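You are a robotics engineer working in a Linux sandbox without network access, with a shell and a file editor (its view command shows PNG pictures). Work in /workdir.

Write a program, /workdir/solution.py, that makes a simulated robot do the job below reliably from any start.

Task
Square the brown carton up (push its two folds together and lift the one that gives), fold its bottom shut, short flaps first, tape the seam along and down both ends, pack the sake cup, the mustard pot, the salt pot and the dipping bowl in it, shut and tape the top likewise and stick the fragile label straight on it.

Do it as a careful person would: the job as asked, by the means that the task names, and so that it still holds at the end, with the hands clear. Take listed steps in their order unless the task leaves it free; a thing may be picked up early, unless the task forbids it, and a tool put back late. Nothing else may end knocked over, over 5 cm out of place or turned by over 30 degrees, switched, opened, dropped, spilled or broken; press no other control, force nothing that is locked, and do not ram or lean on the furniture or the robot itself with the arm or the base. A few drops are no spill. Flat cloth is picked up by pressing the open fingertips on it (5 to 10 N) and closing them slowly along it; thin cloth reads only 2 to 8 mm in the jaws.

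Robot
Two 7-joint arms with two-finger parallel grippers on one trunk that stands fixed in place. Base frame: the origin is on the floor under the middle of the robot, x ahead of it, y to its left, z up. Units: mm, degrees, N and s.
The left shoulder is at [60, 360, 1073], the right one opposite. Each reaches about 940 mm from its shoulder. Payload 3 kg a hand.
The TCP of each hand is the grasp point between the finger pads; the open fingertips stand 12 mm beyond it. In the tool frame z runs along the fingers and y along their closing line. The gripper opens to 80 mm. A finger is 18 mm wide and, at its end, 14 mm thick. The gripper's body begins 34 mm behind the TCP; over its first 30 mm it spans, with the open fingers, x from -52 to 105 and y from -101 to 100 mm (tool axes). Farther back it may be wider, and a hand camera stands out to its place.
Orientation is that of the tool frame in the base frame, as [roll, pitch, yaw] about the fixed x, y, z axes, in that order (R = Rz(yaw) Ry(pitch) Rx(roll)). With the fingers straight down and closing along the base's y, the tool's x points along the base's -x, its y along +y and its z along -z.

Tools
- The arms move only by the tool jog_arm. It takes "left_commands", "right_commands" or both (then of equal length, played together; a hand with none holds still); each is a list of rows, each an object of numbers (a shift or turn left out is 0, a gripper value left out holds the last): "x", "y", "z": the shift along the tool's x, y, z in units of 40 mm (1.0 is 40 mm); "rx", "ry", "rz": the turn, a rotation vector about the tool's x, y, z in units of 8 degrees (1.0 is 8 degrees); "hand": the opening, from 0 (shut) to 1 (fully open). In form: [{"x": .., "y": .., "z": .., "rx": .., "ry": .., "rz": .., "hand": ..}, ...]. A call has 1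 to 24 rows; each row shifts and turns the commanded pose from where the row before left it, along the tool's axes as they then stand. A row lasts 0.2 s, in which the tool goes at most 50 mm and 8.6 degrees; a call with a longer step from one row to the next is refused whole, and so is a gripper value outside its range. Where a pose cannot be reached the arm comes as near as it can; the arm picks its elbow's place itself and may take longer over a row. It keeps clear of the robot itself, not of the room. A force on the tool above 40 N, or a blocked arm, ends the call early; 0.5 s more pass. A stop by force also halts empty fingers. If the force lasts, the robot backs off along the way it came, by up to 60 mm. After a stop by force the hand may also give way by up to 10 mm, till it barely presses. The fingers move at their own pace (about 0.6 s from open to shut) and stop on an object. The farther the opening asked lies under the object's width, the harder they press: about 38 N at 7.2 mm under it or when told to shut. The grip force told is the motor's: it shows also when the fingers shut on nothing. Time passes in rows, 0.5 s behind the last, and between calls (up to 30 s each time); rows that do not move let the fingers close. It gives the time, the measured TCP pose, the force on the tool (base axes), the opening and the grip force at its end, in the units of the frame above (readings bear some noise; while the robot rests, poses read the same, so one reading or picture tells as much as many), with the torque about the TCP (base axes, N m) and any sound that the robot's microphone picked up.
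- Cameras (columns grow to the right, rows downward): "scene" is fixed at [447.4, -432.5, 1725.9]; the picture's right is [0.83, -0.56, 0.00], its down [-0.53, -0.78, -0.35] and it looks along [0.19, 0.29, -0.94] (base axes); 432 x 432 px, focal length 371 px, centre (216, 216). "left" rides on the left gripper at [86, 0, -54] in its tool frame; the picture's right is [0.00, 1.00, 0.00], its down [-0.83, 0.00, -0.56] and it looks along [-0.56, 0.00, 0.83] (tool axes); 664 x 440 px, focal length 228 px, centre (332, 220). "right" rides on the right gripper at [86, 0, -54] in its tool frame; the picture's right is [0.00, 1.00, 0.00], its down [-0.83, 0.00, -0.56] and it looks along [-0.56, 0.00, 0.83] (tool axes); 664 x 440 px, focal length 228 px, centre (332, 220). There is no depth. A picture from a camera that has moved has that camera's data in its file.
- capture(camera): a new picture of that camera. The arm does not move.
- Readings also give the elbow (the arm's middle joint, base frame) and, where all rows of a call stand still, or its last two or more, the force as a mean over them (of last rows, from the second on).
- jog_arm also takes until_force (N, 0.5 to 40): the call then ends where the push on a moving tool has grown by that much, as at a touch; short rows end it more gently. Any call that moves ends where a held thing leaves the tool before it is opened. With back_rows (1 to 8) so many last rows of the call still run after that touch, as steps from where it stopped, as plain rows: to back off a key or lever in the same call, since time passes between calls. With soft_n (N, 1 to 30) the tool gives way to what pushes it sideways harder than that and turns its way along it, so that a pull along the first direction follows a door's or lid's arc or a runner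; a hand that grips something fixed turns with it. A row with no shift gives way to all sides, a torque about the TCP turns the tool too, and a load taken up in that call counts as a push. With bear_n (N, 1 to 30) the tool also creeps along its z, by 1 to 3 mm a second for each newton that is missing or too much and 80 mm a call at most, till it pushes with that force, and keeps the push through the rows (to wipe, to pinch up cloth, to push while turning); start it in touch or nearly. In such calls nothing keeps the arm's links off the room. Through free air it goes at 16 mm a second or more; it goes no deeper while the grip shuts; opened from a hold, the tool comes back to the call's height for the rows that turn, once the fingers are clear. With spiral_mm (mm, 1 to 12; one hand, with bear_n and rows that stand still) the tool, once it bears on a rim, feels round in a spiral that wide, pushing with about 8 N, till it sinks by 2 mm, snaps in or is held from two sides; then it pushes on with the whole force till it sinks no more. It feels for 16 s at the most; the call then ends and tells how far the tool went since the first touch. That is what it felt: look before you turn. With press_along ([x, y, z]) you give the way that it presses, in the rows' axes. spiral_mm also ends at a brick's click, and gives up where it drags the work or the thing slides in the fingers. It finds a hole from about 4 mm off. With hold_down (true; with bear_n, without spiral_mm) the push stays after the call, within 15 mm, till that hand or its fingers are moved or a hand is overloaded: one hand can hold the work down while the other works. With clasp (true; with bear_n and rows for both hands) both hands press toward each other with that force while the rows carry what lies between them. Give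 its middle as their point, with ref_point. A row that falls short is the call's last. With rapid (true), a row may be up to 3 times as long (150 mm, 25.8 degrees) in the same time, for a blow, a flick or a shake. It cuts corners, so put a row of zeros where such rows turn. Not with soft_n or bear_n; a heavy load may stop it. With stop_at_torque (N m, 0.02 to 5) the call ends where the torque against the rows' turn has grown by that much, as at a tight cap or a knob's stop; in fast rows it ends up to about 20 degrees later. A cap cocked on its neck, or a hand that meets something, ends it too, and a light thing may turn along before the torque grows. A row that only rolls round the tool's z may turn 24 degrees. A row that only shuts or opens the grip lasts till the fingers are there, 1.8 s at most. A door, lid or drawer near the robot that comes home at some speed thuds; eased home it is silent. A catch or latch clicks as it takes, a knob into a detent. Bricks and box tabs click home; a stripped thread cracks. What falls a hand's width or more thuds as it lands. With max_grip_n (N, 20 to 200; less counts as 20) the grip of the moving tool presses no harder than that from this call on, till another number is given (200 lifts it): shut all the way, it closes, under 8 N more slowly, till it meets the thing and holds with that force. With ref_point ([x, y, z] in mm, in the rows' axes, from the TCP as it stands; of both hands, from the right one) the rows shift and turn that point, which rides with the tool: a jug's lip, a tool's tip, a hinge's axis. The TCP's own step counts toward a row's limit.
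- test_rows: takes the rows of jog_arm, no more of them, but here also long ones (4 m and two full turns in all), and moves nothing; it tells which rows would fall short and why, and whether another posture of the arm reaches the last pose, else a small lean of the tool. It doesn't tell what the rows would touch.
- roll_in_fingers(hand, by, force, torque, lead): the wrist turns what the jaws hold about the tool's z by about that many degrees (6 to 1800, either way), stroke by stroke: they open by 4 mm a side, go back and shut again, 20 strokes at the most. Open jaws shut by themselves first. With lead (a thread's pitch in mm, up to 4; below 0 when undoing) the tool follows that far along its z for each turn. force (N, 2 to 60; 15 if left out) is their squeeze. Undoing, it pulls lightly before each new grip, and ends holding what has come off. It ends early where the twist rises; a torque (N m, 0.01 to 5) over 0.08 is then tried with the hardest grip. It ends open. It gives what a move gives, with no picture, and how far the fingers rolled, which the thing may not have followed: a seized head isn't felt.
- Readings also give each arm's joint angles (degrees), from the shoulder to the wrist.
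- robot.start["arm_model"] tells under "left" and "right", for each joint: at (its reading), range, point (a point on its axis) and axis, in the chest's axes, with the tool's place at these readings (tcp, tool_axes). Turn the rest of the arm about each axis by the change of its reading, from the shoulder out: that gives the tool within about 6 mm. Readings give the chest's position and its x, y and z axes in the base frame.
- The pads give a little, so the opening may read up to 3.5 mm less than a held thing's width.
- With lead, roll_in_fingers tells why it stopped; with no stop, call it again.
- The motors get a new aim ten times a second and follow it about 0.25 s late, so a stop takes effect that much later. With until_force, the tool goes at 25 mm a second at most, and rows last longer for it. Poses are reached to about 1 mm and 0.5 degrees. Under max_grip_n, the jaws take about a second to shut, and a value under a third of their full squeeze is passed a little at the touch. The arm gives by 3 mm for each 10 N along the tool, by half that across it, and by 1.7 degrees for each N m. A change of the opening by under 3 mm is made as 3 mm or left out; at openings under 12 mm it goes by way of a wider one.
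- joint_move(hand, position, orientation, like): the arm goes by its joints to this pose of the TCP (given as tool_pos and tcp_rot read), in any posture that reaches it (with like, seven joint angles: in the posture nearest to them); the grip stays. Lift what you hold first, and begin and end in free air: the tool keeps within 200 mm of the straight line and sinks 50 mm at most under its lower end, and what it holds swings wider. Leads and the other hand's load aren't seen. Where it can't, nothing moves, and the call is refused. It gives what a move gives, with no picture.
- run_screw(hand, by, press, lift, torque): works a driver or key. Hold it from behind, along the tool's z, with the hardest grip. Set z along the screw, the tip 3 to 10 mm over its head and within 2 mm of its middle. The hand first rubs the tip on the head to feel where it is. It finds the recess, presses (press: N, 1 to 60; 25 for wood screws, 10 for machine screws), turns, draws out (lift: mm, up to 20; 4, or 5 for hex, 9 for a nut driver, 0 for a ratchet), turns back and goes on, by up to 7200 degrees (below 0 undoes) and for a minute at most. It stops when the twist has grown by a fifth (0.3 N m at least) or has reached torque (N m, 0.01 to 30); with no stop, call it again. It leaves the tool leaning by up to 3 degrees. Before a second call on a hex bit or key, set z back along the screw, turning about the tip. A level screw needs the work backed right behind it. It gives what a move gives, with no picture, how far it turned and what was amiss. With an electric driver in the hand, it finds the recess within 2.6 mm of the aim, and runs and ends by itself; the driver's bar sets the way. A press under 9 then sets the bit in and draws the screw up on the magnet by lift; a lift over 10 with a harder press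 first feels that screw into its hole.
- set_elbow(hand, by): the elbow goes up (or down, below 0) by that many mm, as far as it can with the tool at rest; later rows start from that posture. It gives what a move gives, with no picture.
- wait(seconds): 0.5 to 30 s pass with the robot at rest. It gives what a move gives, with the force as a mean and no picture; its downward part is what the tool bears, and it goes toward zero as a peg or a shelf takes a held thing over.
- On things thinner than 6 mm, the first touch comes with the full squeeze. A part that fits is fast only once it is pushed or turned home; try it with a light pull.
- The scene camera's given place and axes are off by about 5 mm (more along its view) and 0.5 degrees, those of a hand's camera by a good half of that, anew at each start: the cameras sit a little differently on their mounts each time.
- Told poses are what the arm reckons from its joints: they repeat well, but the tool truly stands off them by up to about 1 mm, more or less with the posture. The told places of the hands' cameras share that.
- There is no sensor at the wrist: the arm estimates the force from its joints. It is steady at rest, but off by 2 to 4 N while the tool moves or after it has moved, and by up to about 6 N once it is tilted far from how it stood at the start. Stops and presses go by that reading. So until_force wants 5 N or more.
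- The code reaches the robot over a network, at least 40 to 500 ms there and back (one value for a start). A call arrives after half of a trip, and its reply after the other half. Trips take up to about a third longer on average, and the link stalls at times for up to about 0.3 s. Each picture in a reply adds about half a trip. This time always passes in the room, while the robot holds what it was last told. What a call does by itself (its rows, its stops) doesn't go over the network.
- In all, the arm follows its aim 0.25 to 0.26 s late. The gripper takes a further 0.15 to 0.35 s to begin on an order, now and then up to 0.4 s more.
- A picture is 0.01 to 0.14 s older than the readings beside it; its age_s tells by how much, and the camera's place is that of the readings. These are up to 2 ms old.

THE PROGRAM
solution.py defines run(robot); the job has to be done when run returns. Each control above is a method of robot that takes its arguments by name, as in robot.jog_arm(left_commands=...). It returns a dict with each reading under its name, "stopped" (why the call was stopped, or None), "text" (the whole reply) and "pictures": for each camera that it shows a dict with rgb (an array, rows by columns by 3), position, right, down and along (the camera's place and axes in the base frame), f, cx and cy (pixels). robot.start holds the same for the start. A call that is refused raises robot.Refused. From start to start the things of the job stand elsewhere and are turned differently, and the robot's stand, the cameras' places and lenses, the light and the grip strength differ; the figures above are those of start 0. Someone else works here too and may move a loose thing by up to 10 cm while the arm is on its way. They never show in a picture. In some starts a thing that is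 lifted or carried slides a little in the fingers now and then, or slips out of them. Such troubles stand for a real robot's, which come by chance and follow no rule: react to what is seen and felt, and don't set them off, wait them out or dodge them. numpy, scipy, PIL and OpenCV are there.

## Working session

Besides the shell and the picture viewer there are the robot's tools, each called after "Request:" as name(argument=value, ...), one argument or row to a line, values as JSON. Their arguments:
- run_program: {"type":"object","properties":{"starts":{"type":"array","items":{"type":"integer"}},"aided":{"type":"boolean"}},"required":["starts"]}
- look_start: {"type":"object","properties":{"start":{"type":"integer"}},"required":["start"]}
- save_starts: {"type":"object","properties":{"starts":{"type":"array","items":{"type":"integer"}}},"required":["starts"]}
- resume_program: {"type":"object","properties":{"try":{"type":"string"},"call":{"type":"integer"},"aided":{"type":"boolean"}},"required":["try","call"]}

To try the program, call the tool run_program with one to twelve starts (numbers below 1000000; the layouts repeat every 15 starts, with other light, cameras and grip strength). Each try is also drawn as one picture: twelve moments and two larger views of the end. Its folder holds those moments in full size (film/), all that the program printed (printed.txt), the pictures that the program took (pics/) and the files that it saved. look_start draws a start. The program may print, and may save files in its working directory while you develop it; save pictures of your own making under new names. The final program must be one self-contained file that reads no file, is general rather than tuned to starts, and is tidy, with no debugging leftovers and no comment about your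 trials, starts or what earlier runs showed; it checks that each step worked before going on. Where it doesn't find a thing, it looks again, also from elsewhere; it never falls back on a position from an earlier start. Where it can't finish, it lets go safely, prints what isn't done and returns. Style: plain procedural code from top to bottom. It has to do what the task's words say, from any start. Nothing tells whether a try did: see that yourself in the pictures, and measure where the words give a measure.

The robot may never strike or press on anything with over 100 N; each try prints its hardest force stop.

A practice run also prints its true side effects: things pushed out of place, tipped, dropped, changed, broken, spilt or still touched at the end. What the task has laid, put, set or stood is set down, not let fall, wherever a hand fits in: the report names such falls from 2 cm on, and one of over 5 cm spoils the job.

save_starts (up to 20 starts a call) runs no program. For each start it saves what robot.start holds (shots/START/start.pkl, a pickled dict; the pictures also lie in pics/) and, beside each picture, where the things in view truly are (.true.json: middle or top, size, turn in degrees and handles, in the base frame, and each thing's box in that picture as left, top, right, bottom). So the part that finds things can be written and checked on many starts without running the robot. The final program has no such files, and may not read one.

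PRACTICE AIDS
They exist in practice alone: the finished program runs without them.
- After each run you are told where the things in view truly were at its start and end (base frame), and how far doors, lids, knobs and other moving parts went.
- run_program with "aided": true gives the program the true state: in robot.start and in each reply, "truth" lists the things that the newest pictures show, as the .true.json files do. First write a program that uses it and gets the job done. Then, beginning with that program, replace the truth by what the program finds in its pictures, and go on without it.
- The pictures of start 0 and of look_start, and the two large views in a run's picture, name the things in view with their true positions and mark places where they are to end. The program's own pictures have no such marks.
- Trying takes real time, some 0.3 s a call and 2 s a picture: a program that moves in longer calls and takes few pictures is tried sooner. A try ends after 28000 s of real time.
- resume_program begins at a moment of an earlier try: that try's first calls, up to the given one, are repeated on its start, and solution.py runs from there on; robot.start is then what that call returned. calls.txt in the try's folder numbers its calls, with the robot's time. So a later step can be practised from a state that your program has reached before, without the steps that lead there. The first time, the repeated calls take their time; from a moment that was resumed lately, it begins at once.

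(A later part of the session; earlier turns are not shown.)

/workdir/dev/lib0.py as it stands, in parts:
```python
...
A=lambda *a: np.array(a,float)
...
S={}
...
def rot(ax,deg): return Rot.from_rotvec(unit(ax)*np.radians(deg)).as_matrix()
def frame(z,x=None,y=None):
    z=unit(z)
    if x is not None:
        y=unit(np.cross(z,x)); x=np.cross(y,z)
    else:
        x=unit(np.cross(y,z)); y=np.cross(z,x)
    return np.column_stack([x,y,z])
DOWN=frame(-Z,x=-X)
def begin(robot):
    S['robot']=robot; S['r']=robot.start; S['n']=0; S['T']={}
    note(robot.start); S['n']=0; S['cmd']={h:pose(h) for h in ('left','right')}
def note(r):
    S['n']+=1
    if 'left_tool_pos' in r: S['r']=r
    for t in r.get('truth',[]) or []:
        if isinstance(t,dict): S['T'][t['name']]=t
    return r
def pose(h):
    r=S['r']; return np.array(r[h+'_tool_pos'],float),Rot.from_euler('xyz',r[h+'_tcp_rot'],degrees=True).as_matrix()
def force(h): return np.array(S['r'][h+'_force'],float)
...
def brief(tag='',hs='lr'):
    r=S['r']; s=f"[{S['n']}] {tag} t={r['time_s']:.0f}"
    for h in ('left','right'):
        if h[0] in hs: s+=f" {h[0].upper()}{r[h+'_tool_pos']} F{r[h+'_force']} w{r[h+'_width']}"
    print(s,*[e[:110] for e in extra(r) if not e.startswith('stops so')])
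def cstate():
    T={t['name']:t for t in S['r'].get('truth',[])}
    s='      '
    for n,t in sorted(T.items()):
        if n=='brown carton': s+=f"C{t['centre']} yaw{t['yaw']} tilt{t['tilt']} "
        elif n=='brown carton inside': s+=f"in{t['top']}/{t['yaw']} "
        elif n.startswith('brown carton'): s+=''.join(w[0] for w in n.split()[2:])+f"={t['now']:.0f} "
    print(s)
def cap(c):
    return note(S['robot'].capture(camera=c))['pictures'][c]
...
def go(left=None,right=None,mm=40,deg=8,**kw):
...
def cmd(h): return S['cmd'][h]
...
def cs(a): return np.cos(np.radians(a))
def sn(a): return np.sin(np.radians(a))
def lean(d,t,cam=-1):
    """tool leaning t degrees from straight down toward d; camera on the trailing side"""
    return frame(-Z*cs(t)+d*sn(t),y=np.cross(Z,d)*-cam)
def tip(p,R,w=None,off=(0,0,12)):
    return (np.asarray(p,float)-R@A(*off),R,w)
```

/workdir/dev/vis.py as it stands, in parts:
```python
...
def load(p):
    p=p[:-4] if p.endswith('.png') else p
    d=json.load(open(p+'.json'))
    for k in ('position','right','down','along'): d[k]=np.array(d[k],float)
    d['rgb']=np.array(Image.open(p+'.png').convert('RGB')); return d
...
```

Request:
resume_program(
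  try="009_start13",
  call=20,
  aided=true,
)

```text
start 13: the program ran to its end; ended at 73 s after 23 calls; force stops 0; side effects: pk carton back is still touched; picture: runs/011_start13/film.png
truly, at the start (base frame, mm): brown carton middle [731.0, -73.0, 742.0], turned -93.0 degrees; sake cup middle [625.0, 235.0, 760.0], turned 134.0 degrees; brown carton inside top [686.0, -71.0, 818.0], turned -93.0 degrees; mustard pot middle [718.0, 243.0, 761.0], turned -49.0 degrees; salt pot middle [894.0, 91.0, 759.0], turned -24.0 degrees; dipping bowl middle [649.0, 121.0, 757.0], turned 172.0 degrees; fragile label middle [862.0, 282.0, 815.0], turned -81.0 degrees; brown carton back bottom flap middle [634.0, -218.0, 751.0], turned to 0.0 degrees (shut 90.0, open 0.0); brown carton front bottom flap middle [642.0, -68.0, 742.0], turned to 0.0 degrees (shut 90.0, open 0.0); brown carton left bottom flap middle [648.0, -39.0, 748.0], turned to 0.0 degrees (shut 90.0, open 0.0); brown carton back wall middle [723.0, -223.0, 751.0], turned to 178.0 degrees (shut 90.0, open 0.0); brown carton left wall middle [733.0, -43.0, 748.0], turned to 2.0 degrees (shut 90.0, open 0.0); brown carton back top flap middle [811.0, -228.0, 751.0], turned to 0.0 degrees (shut 90.0, open 0.0); label feeder middle [887.0, 286.0, 777.0], turned -81.0 degrees; brown carton left top flap middle [817.0, -48.0, 748.0], turned to 0.0 degrees (shut 90.0, open 0.0); brown carton front top flap middle [820.0, -78.0, 742.0], turned to 0.0 degrees (shut 90.0, open 0.0)
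truly, at the end (base frame, mm): brown carton middle [654.0, -158.0, 742.0], turned -21.0 degrees; sake cup middle [625.0, 235.0, 760.0], turned 134.0 degrees; brown carton inside top [638.0, -200.0, 818.0], turned -21.0 degrees; mustard pot middle [718.0, 243.0, 761.0], turned -49.0 degrees; salt pot middle [894.0, 91.0, 759.0], turned -24.0 degrees; dipping bowl middle [649.0, 121.0, 757.0], turned 172.0 degrees; fragile label middle [862.0, 282.0, 815.0], turned -81.0 degrees; brown carton back wall middle [653.0, -158.0, 895.0], turned to 89.9 degrees (shut 90.0, open 0.0); brown carton right bottom flap middle [706.0, -262.0, 818.0], turned to 32.7 degrees (shut 90.0, open 0.0); brown carton back bottom flap middle [621.0, -241.0, 894.0], turned to 1.5 degrees (shut 90.0, open 0.0); brown carton left wall middle [553.0, -120.0, 819.0], turned to 90.2 degrees (shut 90.0, open 0.0); brown carton back top flap middle [685.0, -75.0, 895.0], turned to 0.0 degrees (shut 90.0, open 0.0); brown carton left bottom flap middle [523.0, -199.0, 819.0], turned to 0.0 degrees (shut 90.0, open 0.0); brown carton left top flap middle [584.0, -40.0, 819.0], turned to 0.0 degrees (shut 90.0, open 0.0); brown carton right wall middle [753.0, -196.0, 819.0], turned to 90.2 degrees (shut 90.0, open 0.0); brown carton front bottom flap middle [622.0, -241.0, 742.0], turned to 0.1 degrees (shut 90.0, open 0.0)
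truly, parts that move: brown carton back bottom flap turns from 90 (shut) to 0 (open) degrees: 0 at the start, 0 to 1.7 on the way, 1.5 at the end; brown carton front bottom flap turns from 90 (shut) to 0 (open) degrees: 0 at the start, 0 to 0.1 on the way, 0.1 at the end; brown carton left bottom flap turns from 90 (shut) to 0 (open) degrees: 0 at the start, 0 to 0 on the way, 0 at the end; brown carton back wall turns from 90 (shut) to 0 (open) degrees: 178 at the start, 89 to 178 on the way, 89.9 at the end; brown carton left wall turns from 90 (shut) to 0 (open) degrees: 2 at the start, 2 to 91 on the way, 90.2 at the end; brown carton back top flap turns from 90 (shut) to 0 (open) degrees: 0 at the start, 0 to 0 on the way, 0 at the end; brown carton left top flap turns from 90 (shut) to 0 (open) degrees: 0 at the start, 0 to 0 on the way, 0 at the end; brown carton front top flap turns from 90 (shut) to 0 (open) degrees: 0 at the start, 0 to 0 on the way, 0 at the end
-25.0 tilt0 bbf=0 btf=0 bw=90 fbf=0 in[631.0, -209.0, 818.0]/-25.0 lbf=0 ltf=0 lw=90 rbf=6 rw=90 
a9 l:(-2.6,-2.7,16.1) r:(1.2,-4.7,-2.2)      C[649.0, -169.0, 742.0] yaw-25.0 tilt0 bbf=0 btf=0 bw=90 fbf=0 in[631.0, -209.0, 818.0]/-25.0 lbf=0 ltf=0 lw=90 rbf=8 rw=90 
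a12 l:(-3.2,-2.7,16.5) r:(1.4,-4.3,-4.0)      C[649.0, -169.0, 742.0] yaw-25.0 tilt0 bbf=0 btf=0 bw=90 fbf=0 in[631.0, -209.0, 818.0]/-25.0 lbf=0 ltf=0 lw=90 rbf=11 rw=90 
a18 l:(-4.3,-2.7,16.3) r:(2.7,-4.1,-2.5)      C[649.0, -169.0, 742.0] yaw-25.0 tilt0 bbf=0 btf=0 bw=90 fbf=0 in[630.0, -209.0, 818.0]/-25.0 lbf=0 ltf=0 lw=90 rbf=16 rw=90 
a25 l:(-4.9,-2.1,16.9) r:(2.7,-4.1,-3.2)      C[649.0, -169.0, 742.0] yaw-25.0 tilt0 bbf=0 btf=0 bw=90 fbf=0 in[630.0, -209.0, 818.0]/-25.0 lbf=0 ltf=0 lw=90 rbf=24 rw=90 
a35 l:(-5.1,-2.1,16.6) r:(2.8,-4.2,-3.4)      C[649.0, -169.0, 742.0] yaw-25.0 tilt0 bbf=0 btf=0 bw=90 fbf=0 in[630.0, -209.0, 818.0]/-25.0 lbf=0 ltf=0 lw=90 rbf=35 rw=90 
a45 l:(-3.8,-2.7,16.6) r:(1.4,-4.6,-4.5)      C[649.0, -169.0, 742.0] yaw-25.0 tilt0 bbf=0 btf=0 bw=90 fbf=0 in[630.0, -209.0, 818.0]/-25.0 lbf=0 ltf=0 lw=90 rbf=46 rw=90 
a60 l:(-3.5,-2.5,16.4) r:(2.1,-5.0,-5.0)      C[649.0, -169.0, 742.0] yaw-25.0 tilt0 bbf=0 btf=0 bw=90 fbf=0 in[630.0, -209.0, 818.0]/-25.0 lbf=0 ltf=0 lw=90 rbf=62 rw=90 
a75 l:(-9.0,1.2,17.5) r:(8.3,-15.5,-3.5)      C[650.0, -168.0, 742.0] yaw-25.0 tilt0 bbf=1 btf=0 bw=90 fbf=0 in[631.0, -208.0, 819.0]/-25.0 lbf=0 ltf=0 lw=90 rbf=69 rw=90 
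a90 l:(-9.0,6.6,18.7) r:(8.9,-18.5,-3.4)      C[654.0, -157.0, 742.0] yaw-21.0 tilt0 bbf=2 btf=0 bw=89 fbf=0 in[638.0, -198.0, 819.0]/-21.0 lbf=0 ltf=0 lw=91 rbf=70 rw=91 
b75 l:(-1.2,5.3,17.9) r:(-0.6,-4.7,-4.4)      C[654.0, -157.0, 742.0] yaw-21.0 tilt0 bbf=2 btf=0 bw=90 fbf=0 in[638.0, -198.0, 819.0]/-21.0 lbf=0 ltf=0 lw=90 rbf=64 rw=90 
b60 l:(0.2,4.6,17.7) r:(-1.8,-4.2,-5.0)      C[654.0, -157.0, 742.0] yaw-21.0 tilt0 bbf=2 btf=0 bw=90 fbf=0 in[638.0, -199.0, 818.0]/-21.0 lbf=0 ltf=0 lw=90 rbf=51 rw=90 
b45 l:(0.4,3.9,17.5) r:(-4.1,-3.5,-3.5)      C[654.0, -157.0, 742.0] yaw-21.0 tilt0 bbf=2 btf=0 bw=90 fbf=0 in[638.0, -199.0, 818.0]/-21.0 lbf=0 ltf=0 lw=90 rbf=37 rw=90 
b30 l:(0.0,3.8,17.9) r:(-2.9,-4.3,-4.4)      C[654.0, -158.0, 742.0] yaw-21.0 tilt0 bbf=2 btf=0 bw=90 fbf=0 in[638.0, -199.0, 818.0]/-21.0 lbf=0 ltf=0 lw=90 rbf=33 rw=90 
b10 l:(0.4,3.1,16.9) r:(-2.0,-5.4,-4.7)      C[654.0, -158.0, 742.0] yaw-21.0 tilt0 bbf=2 btf=0 bw=90 fbf=0 in[638.0, -200.0, 818.0]/-21.0 lbf=0 ltf=0 lw=90 rbf=33 rw=90
```

```bash
cd /workdir/dev; head -6 ../runs/011*/printed.txt | cut -c1-200; cat > e5.py <<'E'
def run(robot):
    begin(robot)
    u=rot(Z,-25)@X; v=np.cross(Z,u); C=A(650,-169,740); O=C-v*47
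    L=lambda a,b,c: O+u*a+v*b+Z*c
    def F(tag):
        T=S['T']; c=T['brown carton']
        print(tag,' '.join(f"{h[0]}:({force(h)@u:.1f},{force(h)@v:.1f},{force(h)[2]:.1f})" for h in ('left','right')),c['centre'],c['yaw'],'rbf',T['brown carton right bottom flap']['now'],'lw',T['brown carton left wall']['now'],S['r']['stopped'] or '')
    p,R=cmd('left'); go(left=(p-u*10-Z*9,R),mm=4)
    RR=lean(v,80)
    def arc(a,r=62,side=-1):
        return tip(L(107-r*sn(a)+side*16*cs(a),-r*cs(a),100),RR)
    go(right=[tip(L(80,-110,100),RR),tip(L(80,-62,100),RR)],mm=25); cap('right'); F('at')
    for top in (10,20,35,50):
        go(right=[arc(-a) for a in np.linspace(0,top,5)],mm=8); F(f'out{top}')
        go(right=[arc(-a) for a in np.linspace(top,-5,3)],mm=15); F('  rel')
    go(right=[tip(L(80,-110,100),RR),tip(L(140,-150,250),lean(v,40))])
    def varc(a,side=-1,r=62,h=118):
        d=-v*cs(a)-u*sn(a); n=u*cs(a)-v*sn(a)
        return tip(L(105,0,h)+d*r+n*(1.75+side*11),frame(-Z,x=-n))
    go(right=[varc(-15,h=200)]); cap('right'); F('over')
    note(robot.wait(seconds=10)); F('wait')
    go(right=[tip(L(140,-150,250),lean(v,40)),tip(L(80,-110,100),RR),tip(L(80,-62,100),RR)])
    def parc(a,side=-1,r=55):
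        d=-v*cs(a)-u*sn(a); n=u*cs(a)-v*sn(a); k=min(-a,75)*.8
        return tip(L(105,0,100)+d*r+n*(1.75+side*14*abs(cs(-a-k))),lean(rot(Z,k)@v,80))
    cap('right')
    for top,w in ((70,0),(90,0),(90,20),(120,0),(135,0)):
        go(right=[parc(-a) for a in np.linspace(10,top,7)],mm=12); F(f'out{top}')
        if w: note(robot.wait(seconds=w)); F('  held')
        go(right=[parc(-a) for a in np.linspace(top,10,5)],mm=20); F('  rel')
    note(robot.wait(seconds=20)); F('  later')
    go(left=(p+Z*40,R),mm=5); F('left off')
    note(robot.wait(seconds=10)); F('  later'); cap('right')
E
./mk lib0.py e5.py
```

```text
start l:(-0.4,-2.9,15.9) r:(-2.5,-3.9,-3.8)      C[650.0, -169.0, 742.0] yaw-25.0 tilt0 bbf=0 btf=0 bw=91 fbf=0 ftf=0 in[631.0, -209.0, 818.0]/-25.0 lbf=0 ltf=0 lw=89 rw=89 
at l:(-0.6,-3.2,16.1) r:(-3.2,-4.8,-5.5)      C[650.0, -169.0, 742.0] yaw-25.0 tilt0 bbf=0 btf=0 bw=91 fbf=0 in[631.0, -209.0, 818.0]/-25.0 lbf=0 ltf=0 lw=89 rbf=0 rw=89 
a0 l:(-0.7,-3.2,16.1) r:(-2.2,-5.0,-3.6)      C[650.0, -169.0, 742.0] yaw-25.0 tilt0 bbf=0 btf=0 bw=91 fbf=0 in[631.0, -209.0, 818.0]/-25.0 lbf=0 ltf=0 lw=89 rbf=0 rw=89 
a3 l:(-1.7,-3.0,16.3) r:(-0.7,-5.1,-4.8)      C[650.0, -169.0, 742.0] yaw-25.0 tilt0 bbf=0 btf=0 bw=90 fbf=0 in[631.0, -209.0, 818.0]/-25.0 lbf=0 ltf=0 lw=90 rbf=3 rw=90 
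a6 l:(-1.6,-3.0,15.9) r:(-0.5,-5.0,-5.1)      C[649.0, -169.0, 742.0] yaw-25.0 tilt0 bbf=0 btf=0 bw=90 fbf=0 in[631.0, -209.0, 818.0]/-25.0 lbf=0 ltf=0 lw=90 rbf=6 rw=90 
a9 l:(-2.6,-2.7,16.1) r:(1.2,-4.7,-2.2)      C[649.0, -169.0, 742.0] yaw-25.0 tilt0 bbf=0 btf=0 bw=90 fbf=0 in[631.0, -209.0, 818.0]/-25.0 lbf=0 ltf=0 lw=90 rbf=8 rw=90 
built
```

Request:
resume_program(
  try="009_start13",
  call=20,
  aided=true,
)

```text
start 13: the program ran to its end; ended at 162 s after 32 calls; force stops 1, the hardest at 40 N; side effects: none; picture: runs/012_start13/film.png
truly, at the start (base frame, mm): brown carton middle [731.0, -73.0, 742.0], turned -93.0 degrees; sake cup middle [625.0, 235.0, 760.0], turned 134.0 degrees; brown carton inside top [686.0, -71.0, 818.0], turned -93.0 degrees; mustard pot middle [718.0, 243.0, 761.0], turned -49.0 degrees; salt pot middle [894.0, 91.0, 759.0], turned -24.0 degrees; dipping bowl middle [649.0, 121.0, 757.0], turned 172.0 degrees; fragile label middle [862.0, 282.0, 815.0], turned -81.0 degrees; brown carton back bottom flap middle [634.0, -218.0, 751.0], turned to 0.0 degrees (shut 90.0, open 0.0); brown carton front bottom flap middle [642.0, -68.0, 742.0], turned to 0.0 degrees (shut 90.0, open 0.0); brown carton left bottom flap middle [648.0, -39.0, 748.0], turned to 0.0 degrees (shut 90.0, open 0.0); brown carton back wall middle [723.0, -223.0, 751.0], turned to 178.0 degrees (shut 90.0, open 0.0); brown carton left wall middle [733.0, -43.0, 748.0], turned to 2.0 degrees (shut 90.0, open 0.0); brown carton back top flap middle [811.0, -228.0, 751.0], turned to 0.0 degrees (shut 90.0, open 0.0); label feeder middle [887.0, 286.0, 777.0], turned -81.0 degrees; brown carton left top flap middle [817.0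, -48.0, 748.0], turned to 0.0 degrees (shut 90.0, open 0.0); brown carton front top flap middle [820.0, -78.0, 742.0], turned to 0.0 degrees (shut 90.0, open 0.0)
truly, at the end (base frame, mm): brown carton middle [657.0, -153.0, 744.0], turned -14.0 degrees; sake cup middle [625.0, 235.0, 760.0], turned 134.0 degrees; brown carton inside top [646.0, -195.0, 821.0], turned -14.0 degrees; mustard pot middle [718.0, 243.0, 761.0], turned -49.0 degrees; salt pot middle [894.0, 91.0, 759.0], turned -24.0 degrees; dipping bowl middle [649.0, 121.0, 757.0], turned 172.0 degrees; fragile label middle [862.0, 282.0, 815.0], turned -81.0 degrees; brown carton right bottom flap middle [778.0, -267.0, 812.0], turned to -21.7 degrees (shut 90.0, open 0.0); brown carton back bottom flap middle [685.0, -249.0, 890.0], turned to 0.0 degrees (shut 90.0, open 0.0); brown carton back wall middle [707.0, -163.0, 889.0], turned to 109.9 degrees (shut 90.0, open 0.0); brown carton left wall middle [578.0, -132.0, 817.0], turned to 70.1 degrees (shut 90.0, open 0.0); brown carton right wall middle [785.0, -184.0, 816.0], turned to 70.1 degrees (shut 90.0, open 0.0); brown carton back top flap middle [728.0, -77.0, 887.0], turned to 0.0 degrees (shut 90.0, open 0.0); brown carton left bottom flap middle [557.0, -214.0, 819.0], turned to 0.0 degrees (shut 90.0, open 0.0); brown carton front bottom flap middle [635.0, -239.0, 745.0], turned to 0.0 degrees (shut 90.0, open 0.0); brown carton left top flap middle [599.0, -49.0, 815.0], turned to 0.0 degrees (shut 90.0, open 0.0)
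truly, parts that move: brown carton back bottom flap turns from 90 (shut) to 0 (open) degrees: 0 at the start, 0 to 0 on the way, 0 at the end; brown carton front bottom flap turns from 90 (shut) to 0 (open) degrees: 0 at the start, 0 to 0 on the way, 0 at the end; brown carton left bottom flap turns from 90 (shut) to 0 (open) degrees: 0 at the start, 0 to 0 on the way, 0 at the end; brown carton back wall turns from 90 (shut) to 0 (open) degrees: 178 at the start, 90.8 to 178 on the way, 109.9 at the end; brown carton left wall turns from 90 (shut) to 0 (open) degrees: 2 at the start, 2 to 89.2 on the way, 70.1 at the end; brown carton back top flap turns from 90 (shut) to 0 (open) degrees: 0 at the start, 0 to 0 on the way, 0 at the end; brown carton left top flap turns from 90 (shut) to 0 (open) degrees: 0 at the start, 0 to 0 on the way, 0 at the end; brown carton front top flap turns from 90 (shut) to 0 (open) degrees: 0 at the start, 0 to 0 on the way, 0 at the end
) [652.0, -166.0, 742.0] -23.0 rbf -46.1 lw 89.0 
!! right hand out of reach, approached as far as the arm can: row 13 (row 13: the arm is stretched; short by 10.0 mm and 5.0 degrees) stops so far: 1, the hardest at 53 N
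out90 l:(0.1,1.9,20.8) r:(-2.0,-4.9,-2.8) [656.0, -155.0, 742.0] -16.0 rbf -24.2 lw 88.4 
!! right hand out of reach, approached as far as the arm can: row 1 (row 1: the arm is stretched; short by 18.0 mm and 7.0 degrees) stops so far: 1, the hardest at 53 N
  rel l:(0.1,1.6,20.5) r:(-2.0,-5.0,-2.8) [656.0, -155.0, 742.0] -16.0 rbf -24.2 lw 88.4 
!! right hand out of reach, approached as far as the arm can: row 13 (row 13: the arm is stretched; short by 10.0 mm and 5.0 degrees) stops so far: 1, the hardest at 53 N
out90 l:(0.0,1.8,20.3) r:(-2.5,-3.2,-2.1) [655.0, -156.0, 742.0] -16.0 rbf -23.9 lw 88.4 
  held l:(0.3,0.4,20.5) r:(-2.7,-3.5,-1.4) [655.0, -157.0, 742.0] -16.0 rbf -24.0 lw 88.3 
!! right hand out of reach, approached as far as the arm can: row 1 (row 1: the arm is stretched; short by 19.0 mm and 7.0 degrees) stops so far: 1, the hardest at 53 N
  rel l:(0.2,0.5,20.4) r:(-2.8,-3.4,-1.3) [655.0, -157.0, 742.0] -16.0 rbf -24.0 lw 88.3 
out120 l:(-2.6,-3.2,-0.8) r:(-2.4,-6.2,3.1) [656.0, -153.0, 743.0] -14.0 rbf -21.7 lw 71.3 stopped in row 1 (left hand): the force on the tool passed its limit at 40 N (the readings are from after the stop); the commanded pose is now the measured one
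!! right hand out of reach, approached as far as the arm can: row 1 (row 1: the arm is stretched; short by 14.0 mm and 3.0 degrees) stops so far: 2, the hardest at 53 N
  rel l:(-1.4,-3.0,-1.0) r:(-1.8,-3.4,-1.2) [657.0, -153.0, 744.0] -14.0 rbf -21.7 lw 70.1 
!! right hand out of reach, approached as far as the arm can: row 12 (row 12: the arm is stretched; short by 3.0 mm and 2.0 degrees) stops so far: 2, the hardest at 53 N
out135 l:(-0.1,-2.5,-1.4) r:(-1.3,-2.7,-0.9) [657.0, -153.0, 744.0] -14.0 rbf -21.7 lw 70.1 
!! right hand out of reach, approached as far as the arm can: row 1 (row 1: the arm is stretched; short by 19.0 mm and 4.0 degrees) stops so far: 2, the hardest at 53 N
  rel l:(-0.2,-2.6,-1.7) r:(-1.5,-4.0,-1.4) [657.0, -153.0, 744.0] -14.0 rbf -21.7 lw 70.1 
  later l:(-0.4,-2.7,-1.6) r:(-1.6,-3.9,-1.4) [657.0, -153.0, 744.0] -14.0 rbf -21.7 lw 70.1 
left off l:(-0.5,-3.0,-0.9) r:(-1.6,-3.9,-1.4) [657.0, -153.0, 744.0] -14.0 rbf -21.7 lw 70.1 
  later l:(-0.6,-3.0,-0.9) r:(-1.6,-3.8,-1.3) [657.0, -153.0, 744.0] -14.0 rbf -21.7 lw 70.1
```

```bash
cd /workdir; cat $(ls -d runs/* | tail -1)/printed.txt | cut -c1-200
```

```text
at l:(-0.6,-2.5,20.8) r:(-3.2,-3.5,-3.7) [650.0, -169.0, 742.0] -25.0 rbf 0.1 lw 89.0 
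out10 l:(0.8,-2.6,20.1) r:(-5.0,-4.1,-3.3) [650.0, -169.0, 742.0] -25.0 rbf -6.9 lw 88.9 
  rel l:(-0.4,-2.0,20.1) r:(-2.2,-5.3,-2.7) [650.0, -169.0, 742.0] -25.0 rbf -1.3 lw 89.0 
out20 l:(2.2,-2.7,19.7) r:(-6.0,-5.6,-3.1) [650.0, -168.0, 742.0] -25.0 rbf -15.4 lw 88.7 
  rel l:(-0.3,-1.7,20.1) r:(-1.2,-4.8,-4.2) [650.0, -168.0, 742.0] -25.0 rbf -2.2 lw 89.1 
out35 l:(2.5,-2.0,19.3) r:(-7.3,-6.6,-5.2) [651.0, -167.0, 742.0] -24.0 rbf -31.2 lw 88.8 
  rel l:(-0.9,-1.2,19.9) r:(-2.9,-3.7,-4.6) [651.0, -167.0, 742.0] -24.0 rbf -12.3 lw 89.2 
out50 l:(2.1,-1.7,19.6) r:(-7.6,-4.8,-4.1) [651.0, -167.0, 742.0] -24.0 rbf -46.4 lw 88.9 
  rel l:(-0.4,-0.6,19.8) r:(-1.2,-3.6,-5.0) [651.0, -167.0, 742.0] -24.0 rbf -20.7 lw 89.2 
over l:(-0.9,-2.2,20.7) r:(0.6,-0.2,-0.2) [651.0, -167.0, 742.0] -24.0 rbf -20.7 lw 89.1 
wait l:(-0.9,-1.1,20.3) r:(0.7,-0.6,-0.3) [651.0, -167.0, 742.0] -24.0 rbf -20.7 lw 89.1 
!! right hand out of reach, approached as far as the arm can: row 10 (row 10: the arm is stretched; short by 5.0 mm and 3.0 degrees) stops so far: 1, the hardest at 53 N
out70 l:(-1.2,-0.9,21.2) r:(-2.0,-6.4,-1.4) [652.0, -166.0, 742.0] -23.0 rbf -46.3 lw 89.1 
!! right hand out of reach, approached as far as the arm can: row 1 (row 1: the arm is stretched; short by 9.0 mm and 6.0 degrees) stops so far: 1, the hardest at 53 N
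  rel l:(-0.7,-0.7,20.4) r:(-2.1,-6.4,-2.2) [652.0, -166.0, 742.0] -23.0 rbf -46.1 lw 89.0 
!! right hand out of reach, approached as far as the arm can: row 13 (row 13: the arm is stretched; short by 10.0 mm and 5.0 degrees) stops so far: 1, the hardest at 53 N
out90 l:(0.1,1.9,20.8) r:(-2.0,-4.9,-2.8) [656.0, -155.0, 742.0] -16.0 rbf -24.2 lw 88.4 
!! right hand out of reach, approached as far as the arm can: row 1 (row 1: the arm is stretched; short by 18.0 mm and 7.0 degrees) stops so far: 1, the hardest at 53 N
  rel l:(0.1,1.6,20.5) r:(-2.0,-5.0,-2.8) [656.0, -155.0, 742.0] -16.0 rbf -24.2 lw 88.4 
!! right hand out of reach, approached as far as the arm can: row 13 (row 13: the arm is stretched; short by 10.0 mm and 5.0 degrees) stops so far: 1, the hardest at 53 N
out90 l:(0.0,1.8,20.3) r:(-2.5,-3.2,-2.1) [655.0, -156.0, 742.0] -16.0 rbf -23.9 lw 88.4 
  held l:(0.3,0.4,20.5) r:(-2.7,-3.5,-1.4) [655.0, -157.0, 742.0] -16.0 rbf -24.0 lw 88.3 
!! right hand out of reach, approached as far as the arm can: row 1 (row 1: the arm is stretched; short by 19.0 mm and 7.0 degrees) stops so far: 1, the hardest at 53 N
  rel l:(0.2,0.5,20.4) r:(-2.8,-3.4,-1.3) [655.0, -157.0, 742.0] -16.0 rbf -24.0 lw 88.3 
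out120 l:(-2.6,-3.2,-0.8) r:(-2.4,-6.2,3.1) [656.0, -153.0, 743.0] -14.0 rbf -21.7 lw 71.3 stopped in row 1 (left hand): the force on the tool passed its limit at 40 N (the readings are from after the
!! right hand out of reach, approached as far as the arm can: row 1 (row 1: the arm is stretched; short by 14.0 mm and 3.0 degrees) stops so far: 2, the hardest at 53 N
  rel l:(-1.4,-3.0,-1.0) r:(-1.8,-3.4,-1.2) [657.0, -153.0, 744.0] -14.0 rbf -21.7 lw 70.1 
!! right hand out of reach, approached as far as the arm can: row 12 (row 12: the arm is stretched; short by 3.0 mm and 2.0 degrees) stops so far: 2, the hardest at 53 N
out135 l:(-0.1,-2.5,-1.4) r:(-1.3,-2.7,-0.9) [657.0, -153.0, 744.0] -14.0 rbf -21.7 lw 70.1 
!! right hand out of reach, approached as far as the arm can: row 1 (row 1: the arm is stretched; short by 19.0 mm and 4.0 degrees) stops so far: 2, the hardest at 53 N
  rel l:(-0.2,-2.6,-1.7) r:(-1.5,-4.0,-1.4) [657.0, -153.0, 744.0] -14.0 rbf -21.7 lw 70.1 
  later l:(-0.4,-2.7,-1.6) r:(-1.6,-3.9,-1.4) [657.0, -153.0, 744.0] -14.0 rbf -21.7 lw 70.1 
left off l:(-0.5,-3.0,-0.9) r:(-1.6,-3.9,-1.4) [657.0, -153.0, 744.0] -14.0 rbf -21.7 lw 70.1 
  later l:(-0.6,-3.0,-0.9) r:(-1.6,-3.8,-1.3) [657.0, -153.0, 744.0] -14.0 rbf -21.7 lw 70.1 
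```

```bash
cd /workdir/dev; cat > e5.py <<'E'
def run(robot):
    begin(robot)
    def fr():
        cap('right'); c=S['T']['brown carton']; u=rot(Z,c['yaw'])@X; v=np.cross(Z,u); C=A(*c['centre'][:2],740)
        return u,v,lambda a,b,c: C-v*47+u*a+v*b+Z*c
    u,v,L=fr()
    def F(tag):
        T=S['T']; c=T['brown carton']
        print(S['n'],tag,' '.join(f"{h[0]}:({force(h)@u:.1f},{force(h)@v:.1f},{force(h)[2]:.1f})" for h in ('left','right')),c['centre'],c['yaw'],'bbf',T['brown carton back bottom flap']['now'],'rbf',T.get('brown carton right bottom flap',{}).get('now'),'lw',T['brown carton left wall']['now'],(S['r']['stopped'] or '')[:60])
    p,R=cmd('left'); go(left=(p-u*12-Z*11,R),mm=4)
    RR=lean(v,80)
    go(right=[tip(L(40,-110,130),RR),tip(L(40,-55,130),RR)],mm=25); u,v,L=fr(); F('at')
    def up(a,r=55):
        d=-v*cs(a)+Z*sn(a); n=-Z*cs(a)-v*sn(a)
        return tip(L(40,-3.5,153.5)+d*r,RR,off=(-9*np.clip((80-a)/20,-1,1)-4*max(0,1-a/30),0,12))
    for top,w in ((60,0),(90,0),(90,0),(90,20),(110,0)):
        go(right=[up(a) for a in np.linspace(0,top,7)],mm=12); F(f'out{top}')
        if w: note(robot.wait(seconds=w)); F('  held')
        go(right=[up(a) for a in np.linspace(top,10,5)],mm=20); u,v,L=fr(); F('  rel')
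    RR=lean(v,86)
    def arc(a,r=50):
        r=r-15*np.clip((a-90)/50,0,1)
        d=-v*cs(a)-u*sn(a); n=u*cs(a)-v*sn(a)
        return tip(L(105,0,106)+d*r+n*3.5+u*14*np.clip((90-a)/15,-1,1),RR)
    go(right=[tip(L(40,-110,106),RR),tip(L(140,-110,106),RR),tip(L(140,-55,106),RR)],mm=25);u,v,L=fr()
    for top,w in ((90,0),(110,0),(135,0),(160,0),(160,10)):
        go(right=[arc(a) for a in np.linspace(0,top,12)],mm=12); F(f'in{top}')
        if w: note(robot.wait(seconds=w)); F('  held')
        go(right=[arc(a) for a in np.linspace(top,10,8)],mm=20); u,v,L=fr(); F('  rel')
    note(robot.wait(seconds=20)); F('  later')
E
./mk lib0.py e5.py; cat > last <<'E'
#!/bin/bash
cd /workdir; d=$(ls -d runs/* | tail -1); echo $d; cut -c1-${1:-220} $d/printed.txt
E
chmod +x last
```

```text
built
```

Request:
resume_program(
  try="009_start13",
  call=20,
  aided=true,
)

```text
start 13: the program ran to its end; ended at 160 s after 39 calls; force stops 0; side effects: pk carton back is still touched; picture: runs/013_start13/film.png
truly, at the start (base frame, mm): brown carton middle [731.0, -73.0, 742.0], turned -93.0 degrees; sake cup middle [625.0, 235.0, 760.0], turned 134.0 degrees; brown carton inside top [686.0, -71.0, 818.0], turned -93.0 degrees; mustard pot middle [718.0, 243.0, 761.0], turned -49.0 degrees; salt pot middle [894.0, 91.0, 759.0], turned -24.0 degrees; dipping bowl middle [649.0, 121.0, 757.0], turned 172.0 degrees; fragile label middle [862.0, 282.0, 815.0], turned -81.0 degrees; brown carton back bottom flap middle [634.0, -218.0, 751.0], turned to 0.0 degrees (shut 90.0, open 0.0); brown carton front bottom flap middle [642.0, -68.0, 742.0], turned to 0.0 degrees (shut 90.0, open 0.0); brown carton left bottom flap middle [648.0, -39.0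, 748.0], turned to 0.0 degrees (shut 90.0, open 0.0); brown carton back wall middle [723.0, -223.0, 751.0], turned to 178.0 degrees (shut 90.0, open 0.0); brown carton left wall middle [733.0, -43.0, 748.0], turned to 2.0 degrees (shut 90.0, open 0.0); brown carton back top flap middle [811.0, -228.0, 751.0], turned to 0.0 degrees (shut 90.0, open 0.0); label feeder middle [887.0, 286.0, 777.0], turned -81.0 degrees; brown carton left top flap middle [817.0, -48.0, 748.0], turned to 0.0 degrees (shut 90.0, open 0.0); brown carton front top flap middle [820.0, -78.0, 742.0], turned to 0.0 degrees (shut 90.0, open 0.0)
truly, at the end (base frame, mm): brown carton middle [689.0, -3.0, 742.0], turned 49.0 degrees; sake cup middle [625.0, 235.0, 760.0], turned 134.0 degrees; brown carton inside top [723.0, -32.0, 818.0], turned 49.0 degrees; mustard pot middle [718.0, 243.0, 761.0], turned -49.0 degrees; salt pot middle [894.0, 91.0, 759.0], turned -24.0 degrees; dipping bowl middle [625.0, 146.0, 757.0], turned -177.0 degrees; fragile label middle [862.0, 282.0, 815.0], turned -81.0 degrees; brown carton right bottom flap middle [801.0, -3.0, 811.0], turned to 1.6 degrees (shut 90.0, open 0.0); brown carton left wall middle [598.0, -109.0, 810.0], turned to 116.0 degrees (shut 90.0, open 0.0); brown carton back wall middle [646.0, -53.0, 880.0], turned to 64.0 degrees (shut 90.0, open 0.0); brown carton left bottom flap middle [663.0, -164.0, 810.0], turned to 0.5 degrees (shut 90.0, open 0.0); brown carton back bottom flap middle [701.0, -100.0, 912.0], turned to -55.6 degrees (shut 90.0, open 0.0); brown carton front bottom flap middle [756.0, -60.0, 742.0], turned to 0.0 degrees (shut 90.0, open 0.0); brown carton left top flap middle [533.0, -54.0, 810.0], turned to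 -0.0 degrees (shut 90.0, open 0.0); brown carton right wall middle [737.0, 53.0, 812.0], turned to 116.0 degrees (shut 90.0, open 0.0); brown carton back top flap middle [578.0, 5.0, 880.0], turned to 0.0 degrees (shut 90.0, open 0.0)
truly, parts that move: brown carton back bottom flap turns from 90 (shut) to 0 (open) degrees: 0 at the start, -102 to 0 on the way, -55.6 at the end; brown carton front bottom flap turns from 90 (shut) to 0 (open) degrees: 0 at the start, 0 to 0.2 on the way, 0 at the end; brown carton left bottom flap turns from 90 (shut) to 0 (open) degrees: 0 at the start, -0.4 to 0.5 on the way, 0.5 at the end; brown carton back wall turns from 90 (shut) to 0 (open) degrees: 178 at the start, 64 to 178 on the way, 64 at the end; brown carton left wall turns from 90 (shut) to 0 (open) degrees: 2 at the start, 2 to 116 on the way, 116 at the end; brown carton back top flap turns from 90 (shut) to 0 (open) degrees: 0 at the start, 0 to 0 on the way, 0 at the end; brown carton left top flap turns from 90 (shut) to 0 (open) degrees: 0 at the start, 0 to 0 on the way, -0 at the end; brown carton front top flap turns from 90 (shut) to 0 (open) degrees: 0 at the start, 0 to 0.8 on the way, 0.7 at the end
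.9 
!! right hand out of reach, approached as far as the arm can: row 1 (row 1: the arm is stretched; short by 10.0 mm and 0.0 degrees) stops so far: 1, the hardest at 53 N
26 in110 l:(-3.9,2.7,23.8) r:(-5.1,-0.6,-4.6) [687.0, -115.0, 742.0] 16.0 bbf -56.0 rbf 4.3 lw 96.9 
!! right hand out of reach, approached as far as the arm can: row 12 (row 12: the arm is stretched; short by 13.0 mm and 0.0 degrees) stops so far: 1, the hardest at 53 N
28   rel l:(-4.7,2.5,22.0) r:(-3.6,-2.6,-3.3) [689.0, -98.0, 742.0] 24.0 bbf -55.9 rbf 1.8 lw 100.2 
!! right hand out of reach, approached as far as the arm can: row 1 (row 1: the arm is stretched; short by 9.0 mm and 0.0 degrees) stops so far: 1, the hardest at 53 N
29 in135 l:(-4.6,2.4,21.8) r:(-3.4,-3.0,-3.8) [689.0, -98.0, 742.0] 24.0 bbf -55.9 rbf 1.8 lw 100.2 
!! right hand out of reach, approached as far as the arm can: row 12 (row 12: the arm is stretched; short by 7.0 mm and 0.0 degrees) stops so far: 1, the hardest at 53 N
31   rel l:(-6.1,2.7,17.7) r:(-3.8,-0.0,-2.5) [692.0, -77.0, 742.0] 35.0 bbf -55.8 rbf 4.6 lw 103.9 
!! right hand out of reach, approached as far as the arm can: row 1 (row 1: the arm is stretched; short by 10.0 mm and 0.0 degrees) stops so far: 1, the hardest at 53 N
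32 in160 l:(-6.3,2.9,17.9) r:(-3.5,0.5,-2.8) [692.0, -77.0, 742.0] 35.0 bbf -55.8 rbf 4.6 lw 104.0 
!! right hand out of reach, approached as far as the arm can: row 13 (row 13: the arm is stretched; short by 13.0 mm and 0.0 degrees) the right wrist leant on something, up to 6 N stops so far: 1, the hardest at 53 N
34   rel l:(-7.1,2.1,12.6) r:(-3.8,1.8,-1.5) [690.0, -53.0, 742.0] 47.0 bbf -55.8 rbf 1.5 lw 108.0 
!! right hand out of reach, approached as far as the arm can: row 1 (row 1: joint 2 at its end (1 is at the shoulder); short by 9.0 mm and 0.0 degrees) stops so far: 1, the hardest at 53 N
35 in160 l:(-7.4,1.9,12.9) r:(-3.6,1.2,-3.0) [690.0, -53.0, 742.0] 47.0 bbf -55.8 rbf 1.5 lw 108.1 
36   held l:(-7.2,0.4,12.3) r:(-4.1,1.4,-2.9) [691.0, -53.0, 742.0] 47.0 bbf -55.8 rbf 1.5 lw 108.3 
!! right hand out of reach, approached as far as the arm can: row 13 (row 13: joint 2 at its end (1 is at the shoulder); short by 17.0 mm and 0.0 degrees) the right wrist leant on something, up to 9 N stops so far: 1, the hardest at 53 N
38   rel l:(-3.2,-0.8,0.8) r:(-4.3,0.9,-2.3) [689.0, -3.0, 742.0] 49.0 bbf -55.6 rbf 1.6 lw 116.0 
39   later l:(-3.5,-0.5,0.9) r:(-4.2,1.4,-2.3) [689.0, -3.0, 742.0] 49.0 bbf -55.6 rbf 1.6 lw 116.0
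```

```bash
cd /workdir; dev/last | head -18; cat runs/013*/calls.txt | sed -n 20,46p; cd dev; python3 -c "
import pickle
d=pickle.load(open('/workdir/shots/0/start.pkl','rb'));print(d['arm_model']['right'])"
```

```text
runs/013_start13
4 at l:(0.7,-2.2,23.0) r:(-2.8,-3.4,-4.1) [650.0, -169.0, 742.0] -25.0 bbf 0.0 rbf 0.1 lw 89.7 
5 out60 l:(-0.1,4.3,27.1) r:(-1.2,-11.9,-12.4) [653.0, -165.0, 746.0] -22.0 bbf -45.3 rbf 0.1 lw 88.2 
7   rel l:(-0.7,1.9,25.5) r:(-2.6,-3.4,-4.8) [654.0, -165.0, 742.0] -22.0 bbf -20.1 rbf 0.1 lw 90.4 
8 out90 l:(-8.2,6.4,24.5) r:(3.4,-7.3,-12.2) [676.0, -143.0, 743.0] -3.0 bbf -67.1 rbf 0.1 lw 92.5 
10   rel l:(-0.8,5.6,23.3) r:(-4.1,-1.8,-4.3) [676.0, -144.0, 742.0] -3.0 bbf -31.6 rbf 0.1 lw 92.5 
11 out90 l:(-3.2,8.2,23.8) r:(-1.2,-6.6,-8.5) [680.0, -135.0, 743.0] 3.0 bbf -87.2 rbf 0.1 lw 92.4 
13   rel l:(-1.2,7.7,24.2) r:(-4.9,-1.8,-3.3) [681.0, -136.0, 742.0] 3.0 bbf -42.4 rbf 0.1 lw 93.0 
14 out90 l:(-2.9,9.0,25.3) r:(-2.6,-7.8,-10.8) [682.0, -132.0, 743.0] 5.0 bbf -91.7 rbf 0.1 lw 92.6 
15   held l:(-2.8,6.7,24.4) r:(-2.9,-7.5,-8.4) [682.0, -133.0, 742.0] 5.0 bbf -92.7 rbf 0.1 lw 93.6 
17   rel l:(-2.3,5.3,24.8) r:(-5.0,-2.3,-3.9) [683.0, -134.0, 742.0] 4.0 bbf -53.7 rbf 0.1 lw 93.8 
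18 out110 l:(-6.3,12.6,25.7) r:(0.8,-18.5,-9.7) [685.0, -128.0, 742.0] 8.0 bbf -102.0 rbf 0.1 lw 94.6 
20   rel l:(-2.5,7.3,24.5) r:(-4.3,-1.8,-4.2) [685.0, -129.0, 742.0] 7.0 bbf -56.1 rbf 0.1 lw 94.5 
!! right hand out of reach, approached as far as the arm can: row 8 (row 8: the arm is stretched; short by 7.0 mm and 0.0 degrees) stops so far: 1, the hardest at 53 N
!! right hand out of reach, approached as far as the arm can: row 3 (row 3: joint 2 at its end (1 is at the shoulder); short by 13.0 mm and 1.0 degrees) stops so far: 1, the hardest at 53 N
23 in90 l:(-2.2,6.3,24.2) r:(-2.6,-1.8,-2.8) [686.0, -130.0, 742.0] 7.0 bbf -56.1 rbf 0.1 lw 94.7 
!! right hand out of reach, approached as far as the arm can: row 12 (row 12: the arm is stretched; short by 4.0 mm and 0.0 degrees) stops so far: 1, the hardest at 53 N
25   rel l:(-4.0,2.5,23.3) r:(-4.7,-0.8,-4.1) [687.0, -115.0, 742.0] 16.0 bbf -56.0 rbf 4.3 lw 96.9 
20 44.0 s capture
21 44.3 s capture
22 46.1 s jog_arm
23 48.9 s jog_arm
24 49.1 s capture
25 51.5 s jog_arm
26 53.2 s jog_arm
27 53.4 s capture
28 57.0 s jog_arm
29 59.3 s jog_arm
30 59.5 s capture
31 64.0 s jog_arm
32 66.3 s jog_arm
33 66.5 s capture
34 70.1 s jog_arm
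35 90.8 s wait
36 93.2 s jog_arm
37 93.4 s capture
38 96.8 s jog_arm
39 100.1 s jog_arm
40 100.3 s capture
41 102.9 s jog_arm
42 103.1 s capture
43 105.5 s jog_arm
44 108.7 s jog_arm
45 108.9 s capture
46 110.1 s jog_arm
{'at': [4.36, -14.63, 4.6, 138.62, 1.37, 55.91, 7.96], 'range': [[-164.0, 164.0], [-99.0, 99.0], [-164.0, 164.0], [6.0, 174.0], [-164.0, 164.0], [-33.0, 179.0], [-209.0, 119.0]], 'point': [[60.0, -360.0, 0.0], [60.0, -360.0, 0.0], [-19.6, -366.1, 305.8], [59.3, -353.4, 326.5], [419.8, -300.6, 180.0], [419.8, -300.6, 180.0], [507.1, -288.3, 73.1]], 'axis': [[0.0, 0.0, 1.0], [-0.076, 0.9971, 0.0], [-0.2518, -0.0192, 0.9676], [-0.153, 0.988, -0.0202], [0.8206, 0.1156, -0.5596], [-0.1398, 0.9902, -0.0004], [0.0011, -0.0003, -1.0]], 'slides': [False, False, False, False, False, False, False], 'tcp': [507.2, -288.3, -26.9], 'tool_axes': [[-1.0, -0.0013, -0.0011], [-0.0013, 1.0, -0.0003], [0.0011, -0.0003, -1.0]]}
```

```bash
cd /workdir/dev; cat > e6.py <<'E'
def run(robot):
    begin(robot)
    y=-420
    go(right=(A(380,y,850),DOWN,0))
    def probe(psi,d,x0):
        R=rot(Z,psi)@DOWN
        go(right=tip(A(x0,y,740-d),R))
        r=go(right=tip(A(640,y,740-d),R),mm=9,until_force=6)
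        x=pose('right')[0][0]; f=force('right')
        go(right=tip(A(x0,y,740-d),R))
        return x,f
    e,f=probe(0,10,480); e+=9; print('edge',e,f)
    for psi in (0,-20,-45,-90,-135,-160,-180):
        go(right=tip(A(e-150,y,740),rot(Z,psi)@DOWN))
        print(psi,[(d,round(e-probe(psi,d,e-(75 if psi==0 else 135))[0])) for d in (30,42,48,54,62,75,95,120)])
E
./mk lib0.py e6.py
```

```text
built
```

Request:
run_program(
  starts=[13],
  aided=true,
)

```text
start 13: the program ran to its end; ended at 355 s after 179 calls; force stops 0; side effects: none; picture: runs/014_start13/film.png
truly, at the start (base frame, mm): brown carton middle [731.0, -73.0, 742.0], turned -93.0 degrees; sake cup middle [625.0, 235.0, 760.0], turned 134.0 degrees; brown carton inside top [686.0, -71.0, 818.0], turned -93.0 degrees; mustard pot middle [718.0, 243.0, 761.0], turned -49.0 degrees; salt pot middle [894.0, 91.0, 759.0], turned -24.0 degrees; dipping bowl middle [649.0, 121.0, 757.0], turned 172.0 degrees; fragile label middle [862.0, 282.0, 815.0], turned -81.0 degrees; brown carton back bottom flap middle [634.0, -218.0, 751.0], turned to 0.0 degrees (shut 90.0, open 0.0); brown carton front bottom flap middle [642.0, -68.0, 742.0], turned to 0.0 degrees (shut 90.0, open 0.0); brown carton left bottom flap middle [648.0, -39.0, 748.0], turned to 0.0 degrees (shut 90.0, open 0.0); brown carton back wall middle [723.0, -223.0, 751.0], turned to 178.0 degrees (shut 90.0, open 0.0); brown carton left wall middle [733.0, -43.0, 748.0], turned to 2.0 degrees (shut 90.0, open 0.0); brown carton back top flap middle [811.0, -228.0, 751.0], turned to 0.0 degrees (shut 90.0, open 0.0); label feeder middle [887.0, 286.0, 777.0], turned -81.0 degrees; brown carton left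 top flap middle [817.0, -48.0, 748.0], turned to 0.0 degrees (shut 90.0, open 0.0); brown carton front top flap middle [820.0, -78.0, 742.0], turned to 0.0 degrees (shut 90.0, open 0.0)
truly, at the end (base frame, mm): brown carton middle [731.0, -73.0, 742.0], turned -93.0 degrees; sake cup middle [625.0, 235.0, 760.0], turned 134.0 degrees; brown carton inside top [686.0, -71.0, 818.0], turned -93.0 degrees; mustard pot middle [718.0, 243.0, 761.0], turned -49.0 degrees; salt pot middle [894.0, 91.0, 759.0], turned -24.0 degrees; dipping bowl middle [649.0, 121.0, 757.0], turned 172.0 degrees; fragile label middle [862.0, 282.0, 815.0], turned -81.0 degrees; brown carton back bottom flap middle [634.0, -218.0, 751.0], turned to 0.0 degrees (shut 90.0, open 0.0); brown carton back wall middle [723.0, -223.0, 751.0], turned to 178.0 degrees (shut 90.0, open 0.0); label feeder middle [887.0, 286.0, 777.0], turned -81.0 degrees; brown carton front bottom flap middle [642.0, -68.0, 742.0], turned to 0.0 degrees (shut 90.0, open 0.0)
truly, parts that move: brown carton back bottom flap turns from 90 (shut) to 0 (open) degrees: 0 at the start, 0 to 0 on the way, 0 at the end; brown carton front bottom flap turns from 90 (shut) to 0 (open) degrees: 0 at the start, 0 to 0 on the way, 0 at the end; brown carton left bottom flap turns from 90 (shut) to 0 (open) degrees: 0 at the start, 0 to 0 on the way, 0 at the end; brown carton back wall turns from 90 (shut) to 0 (open) degrees: 178 at the start, 178 to 178 on the way, 178 at the end; brown carton left wall turns from 90 (shut) to 0 (open) degrees: 2 at the start, 2 to 2 on the way, 2 at the end; brown carton back top flap turns from 90 (shut) to 0 (open) degrees: 0 at the start, 0 to 0 on the way, 0 at the end; brown carton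 left top flap turns from 90 (shut) to 0 (open) degrees: 0 at the start, 0 to 0 on the way, 0 at the end; brown carton front top flap turns from 90 (shut) to 0 (open) degrees: 0 at the start, 0 to 0 on the way, 0 at the end
edge 550.1 [ 0.5 -1.9  0.5]
0 [(30, 10), (42, 11), (48, 16), (54, 19), (62, 52), (75, 52), (95, 53), (120, 52)]
-20 [(30, 17), (42, 18), (48, 39), (54, 50), (62, 55), (75, 55), (95, 55), (120, 55)]
-45 [(30, 22), (42, 24), (48, 76), (54, 79), (62, 82), (75, 82), (95, 82), (120, 80)]
-90 [(30, 22), (42, 24), (48, 95), (54, 100), (62, 101), (75, 101), (95, 104), (120, 104)]
-135 [(30, 23), (42, 25), (48, 75), (54, 80), (62, 82), (75, 82), (95, 86), (120, 80)]
-160 [(30, 17), (42, 18), (48, 45), (54, 48), (62, 94), (75, 103), (95, 107), (120, 99)]
!! right hand out of reach, approached as far as the arm can: row 13 (row 13: joint 7 at its end (1 is at the shoulder); short by 7.0 mm and 0.0 degrees)
!! right hand out of reach, approached as far as the arm can: row 14 (row 14: joint 7 at its end (1 is at the shoulder); short by 6.0 mm and 0.0 degrees)
!! right hand out of reach, approached as far as the arm can: row 14 (row 14: joint 7 at its end (1 is at the shoulder); short by 9.0 mm and 0.0 degrees)
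!! right hand out of reach, approached as far as the arm can: row 14 (row 14: joint 7 at its end (1 is at the shoulder); short by 8.0 mm and 0.0 degrees) stopped in row 15 (right hand): the force on the tool changed by as much as was asked; the commanded pose now lies on the row's line, as far along as the tool got
-180 [(30, 25), (42, 16), (48, 18), (54, 18), (62, 98), (75, 105), (95, 110), (120, 100)]
```

```bash
cd /workdir/dev; cat > e7.py <<'E'
def run(robot):
    begin(robot)
    t=S['T']['brown carton']; c=A(*t['centre']); c[2]=740; y0=t['yaw']
    u=rot(Z,y0)@X
    piv0=c+u*105
    y1=-90; u1=rot(Z,y1)@X; C=A(700,-130,740)
    def P(al,be,pre,tl=0,tr=0,k=0,m=0,sl=0):
        u=rot(Z,y0+(y1-y0)*k)@X; piv=piv0+(C+u1*(30+75*m)-piv0)*k
        th=al+be; bis=u*cs((be-al)/2)+Z*sn((be-al)/2); e=3.5*sn(th/2)
        RL=lean(u,tl); RR=lean(-u,tr); f=-cs(al)*u+sn(al)*Z
        a=piv+Z*3.5+(210-sl)*f-bis*(e-pre*.75); b=piv+Z*3.5+150*(cs(be)*u+sn(be)*Z)+bis*(e-pre*.25)+sl*f
        return (a-RL@A(-9,0,9),RL),(b-RR@A(-9,0,4+min(sl,8)),RR)
    l,r=P(0,2,-20)
    go(left=(l[0]+Z*40,l[1],50),right=(r[0]+Z*40,r[1],50))
    go(left=l,right=r,mm=20); brief('down')
    l,r=P(0,2,26); go(left=l,right=r,mm=4); brief('push'); cap('scene'); cstate()
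    def do(*seq):
        Q=[P(*a) for a in seq]; go(left=[q[0] for q in Q],right=[q[1] for q in Q],mm=9,deg=4); brief(f'{seq[-1]}'); cstate(); return Q[-1]
    do((5,2,26),(12,2,24),(18,4,16),(22,12,6),(27,22,3))
    do((35,35,2,15,5,.5),(45,45,1,25,10,1))
    do((53,53,1,28,15,1),(62,62,1,32,22,1))
    do((66,66,1,36,30,1,0,15))
    do((70,70,1,40,36,1,0,28))
    do((76,72,1,42,42,1,0,38))
    note(robot.wait(seconds=20)); brief('held'); cstate()
    do((70,70,1,40,36,1,0,38),(60,65,1,36,30,1,0,38))
    do((45,55,1,30,20,1,0,38))
    do((35,55,-4,30,20,1,0.2,38))
    l,r=do((20,55,-10,30,20,1,0.4,20))
    go(right=(r[0]+Z*80+u1*40,r[1])); cstate()
    l,r=P(6,55,-10,30,20,1,0.4,0)
    go(left=l,mm=6); brief('low');cstate()
    go(left=(l[0]-u1*40,l[1]),mm=6); brief('off');cstate()
    note(robot.wait(seconds=20)); cap('scene'); cstate()
E
./mk lib0.py e7.py
```

```text
built
```

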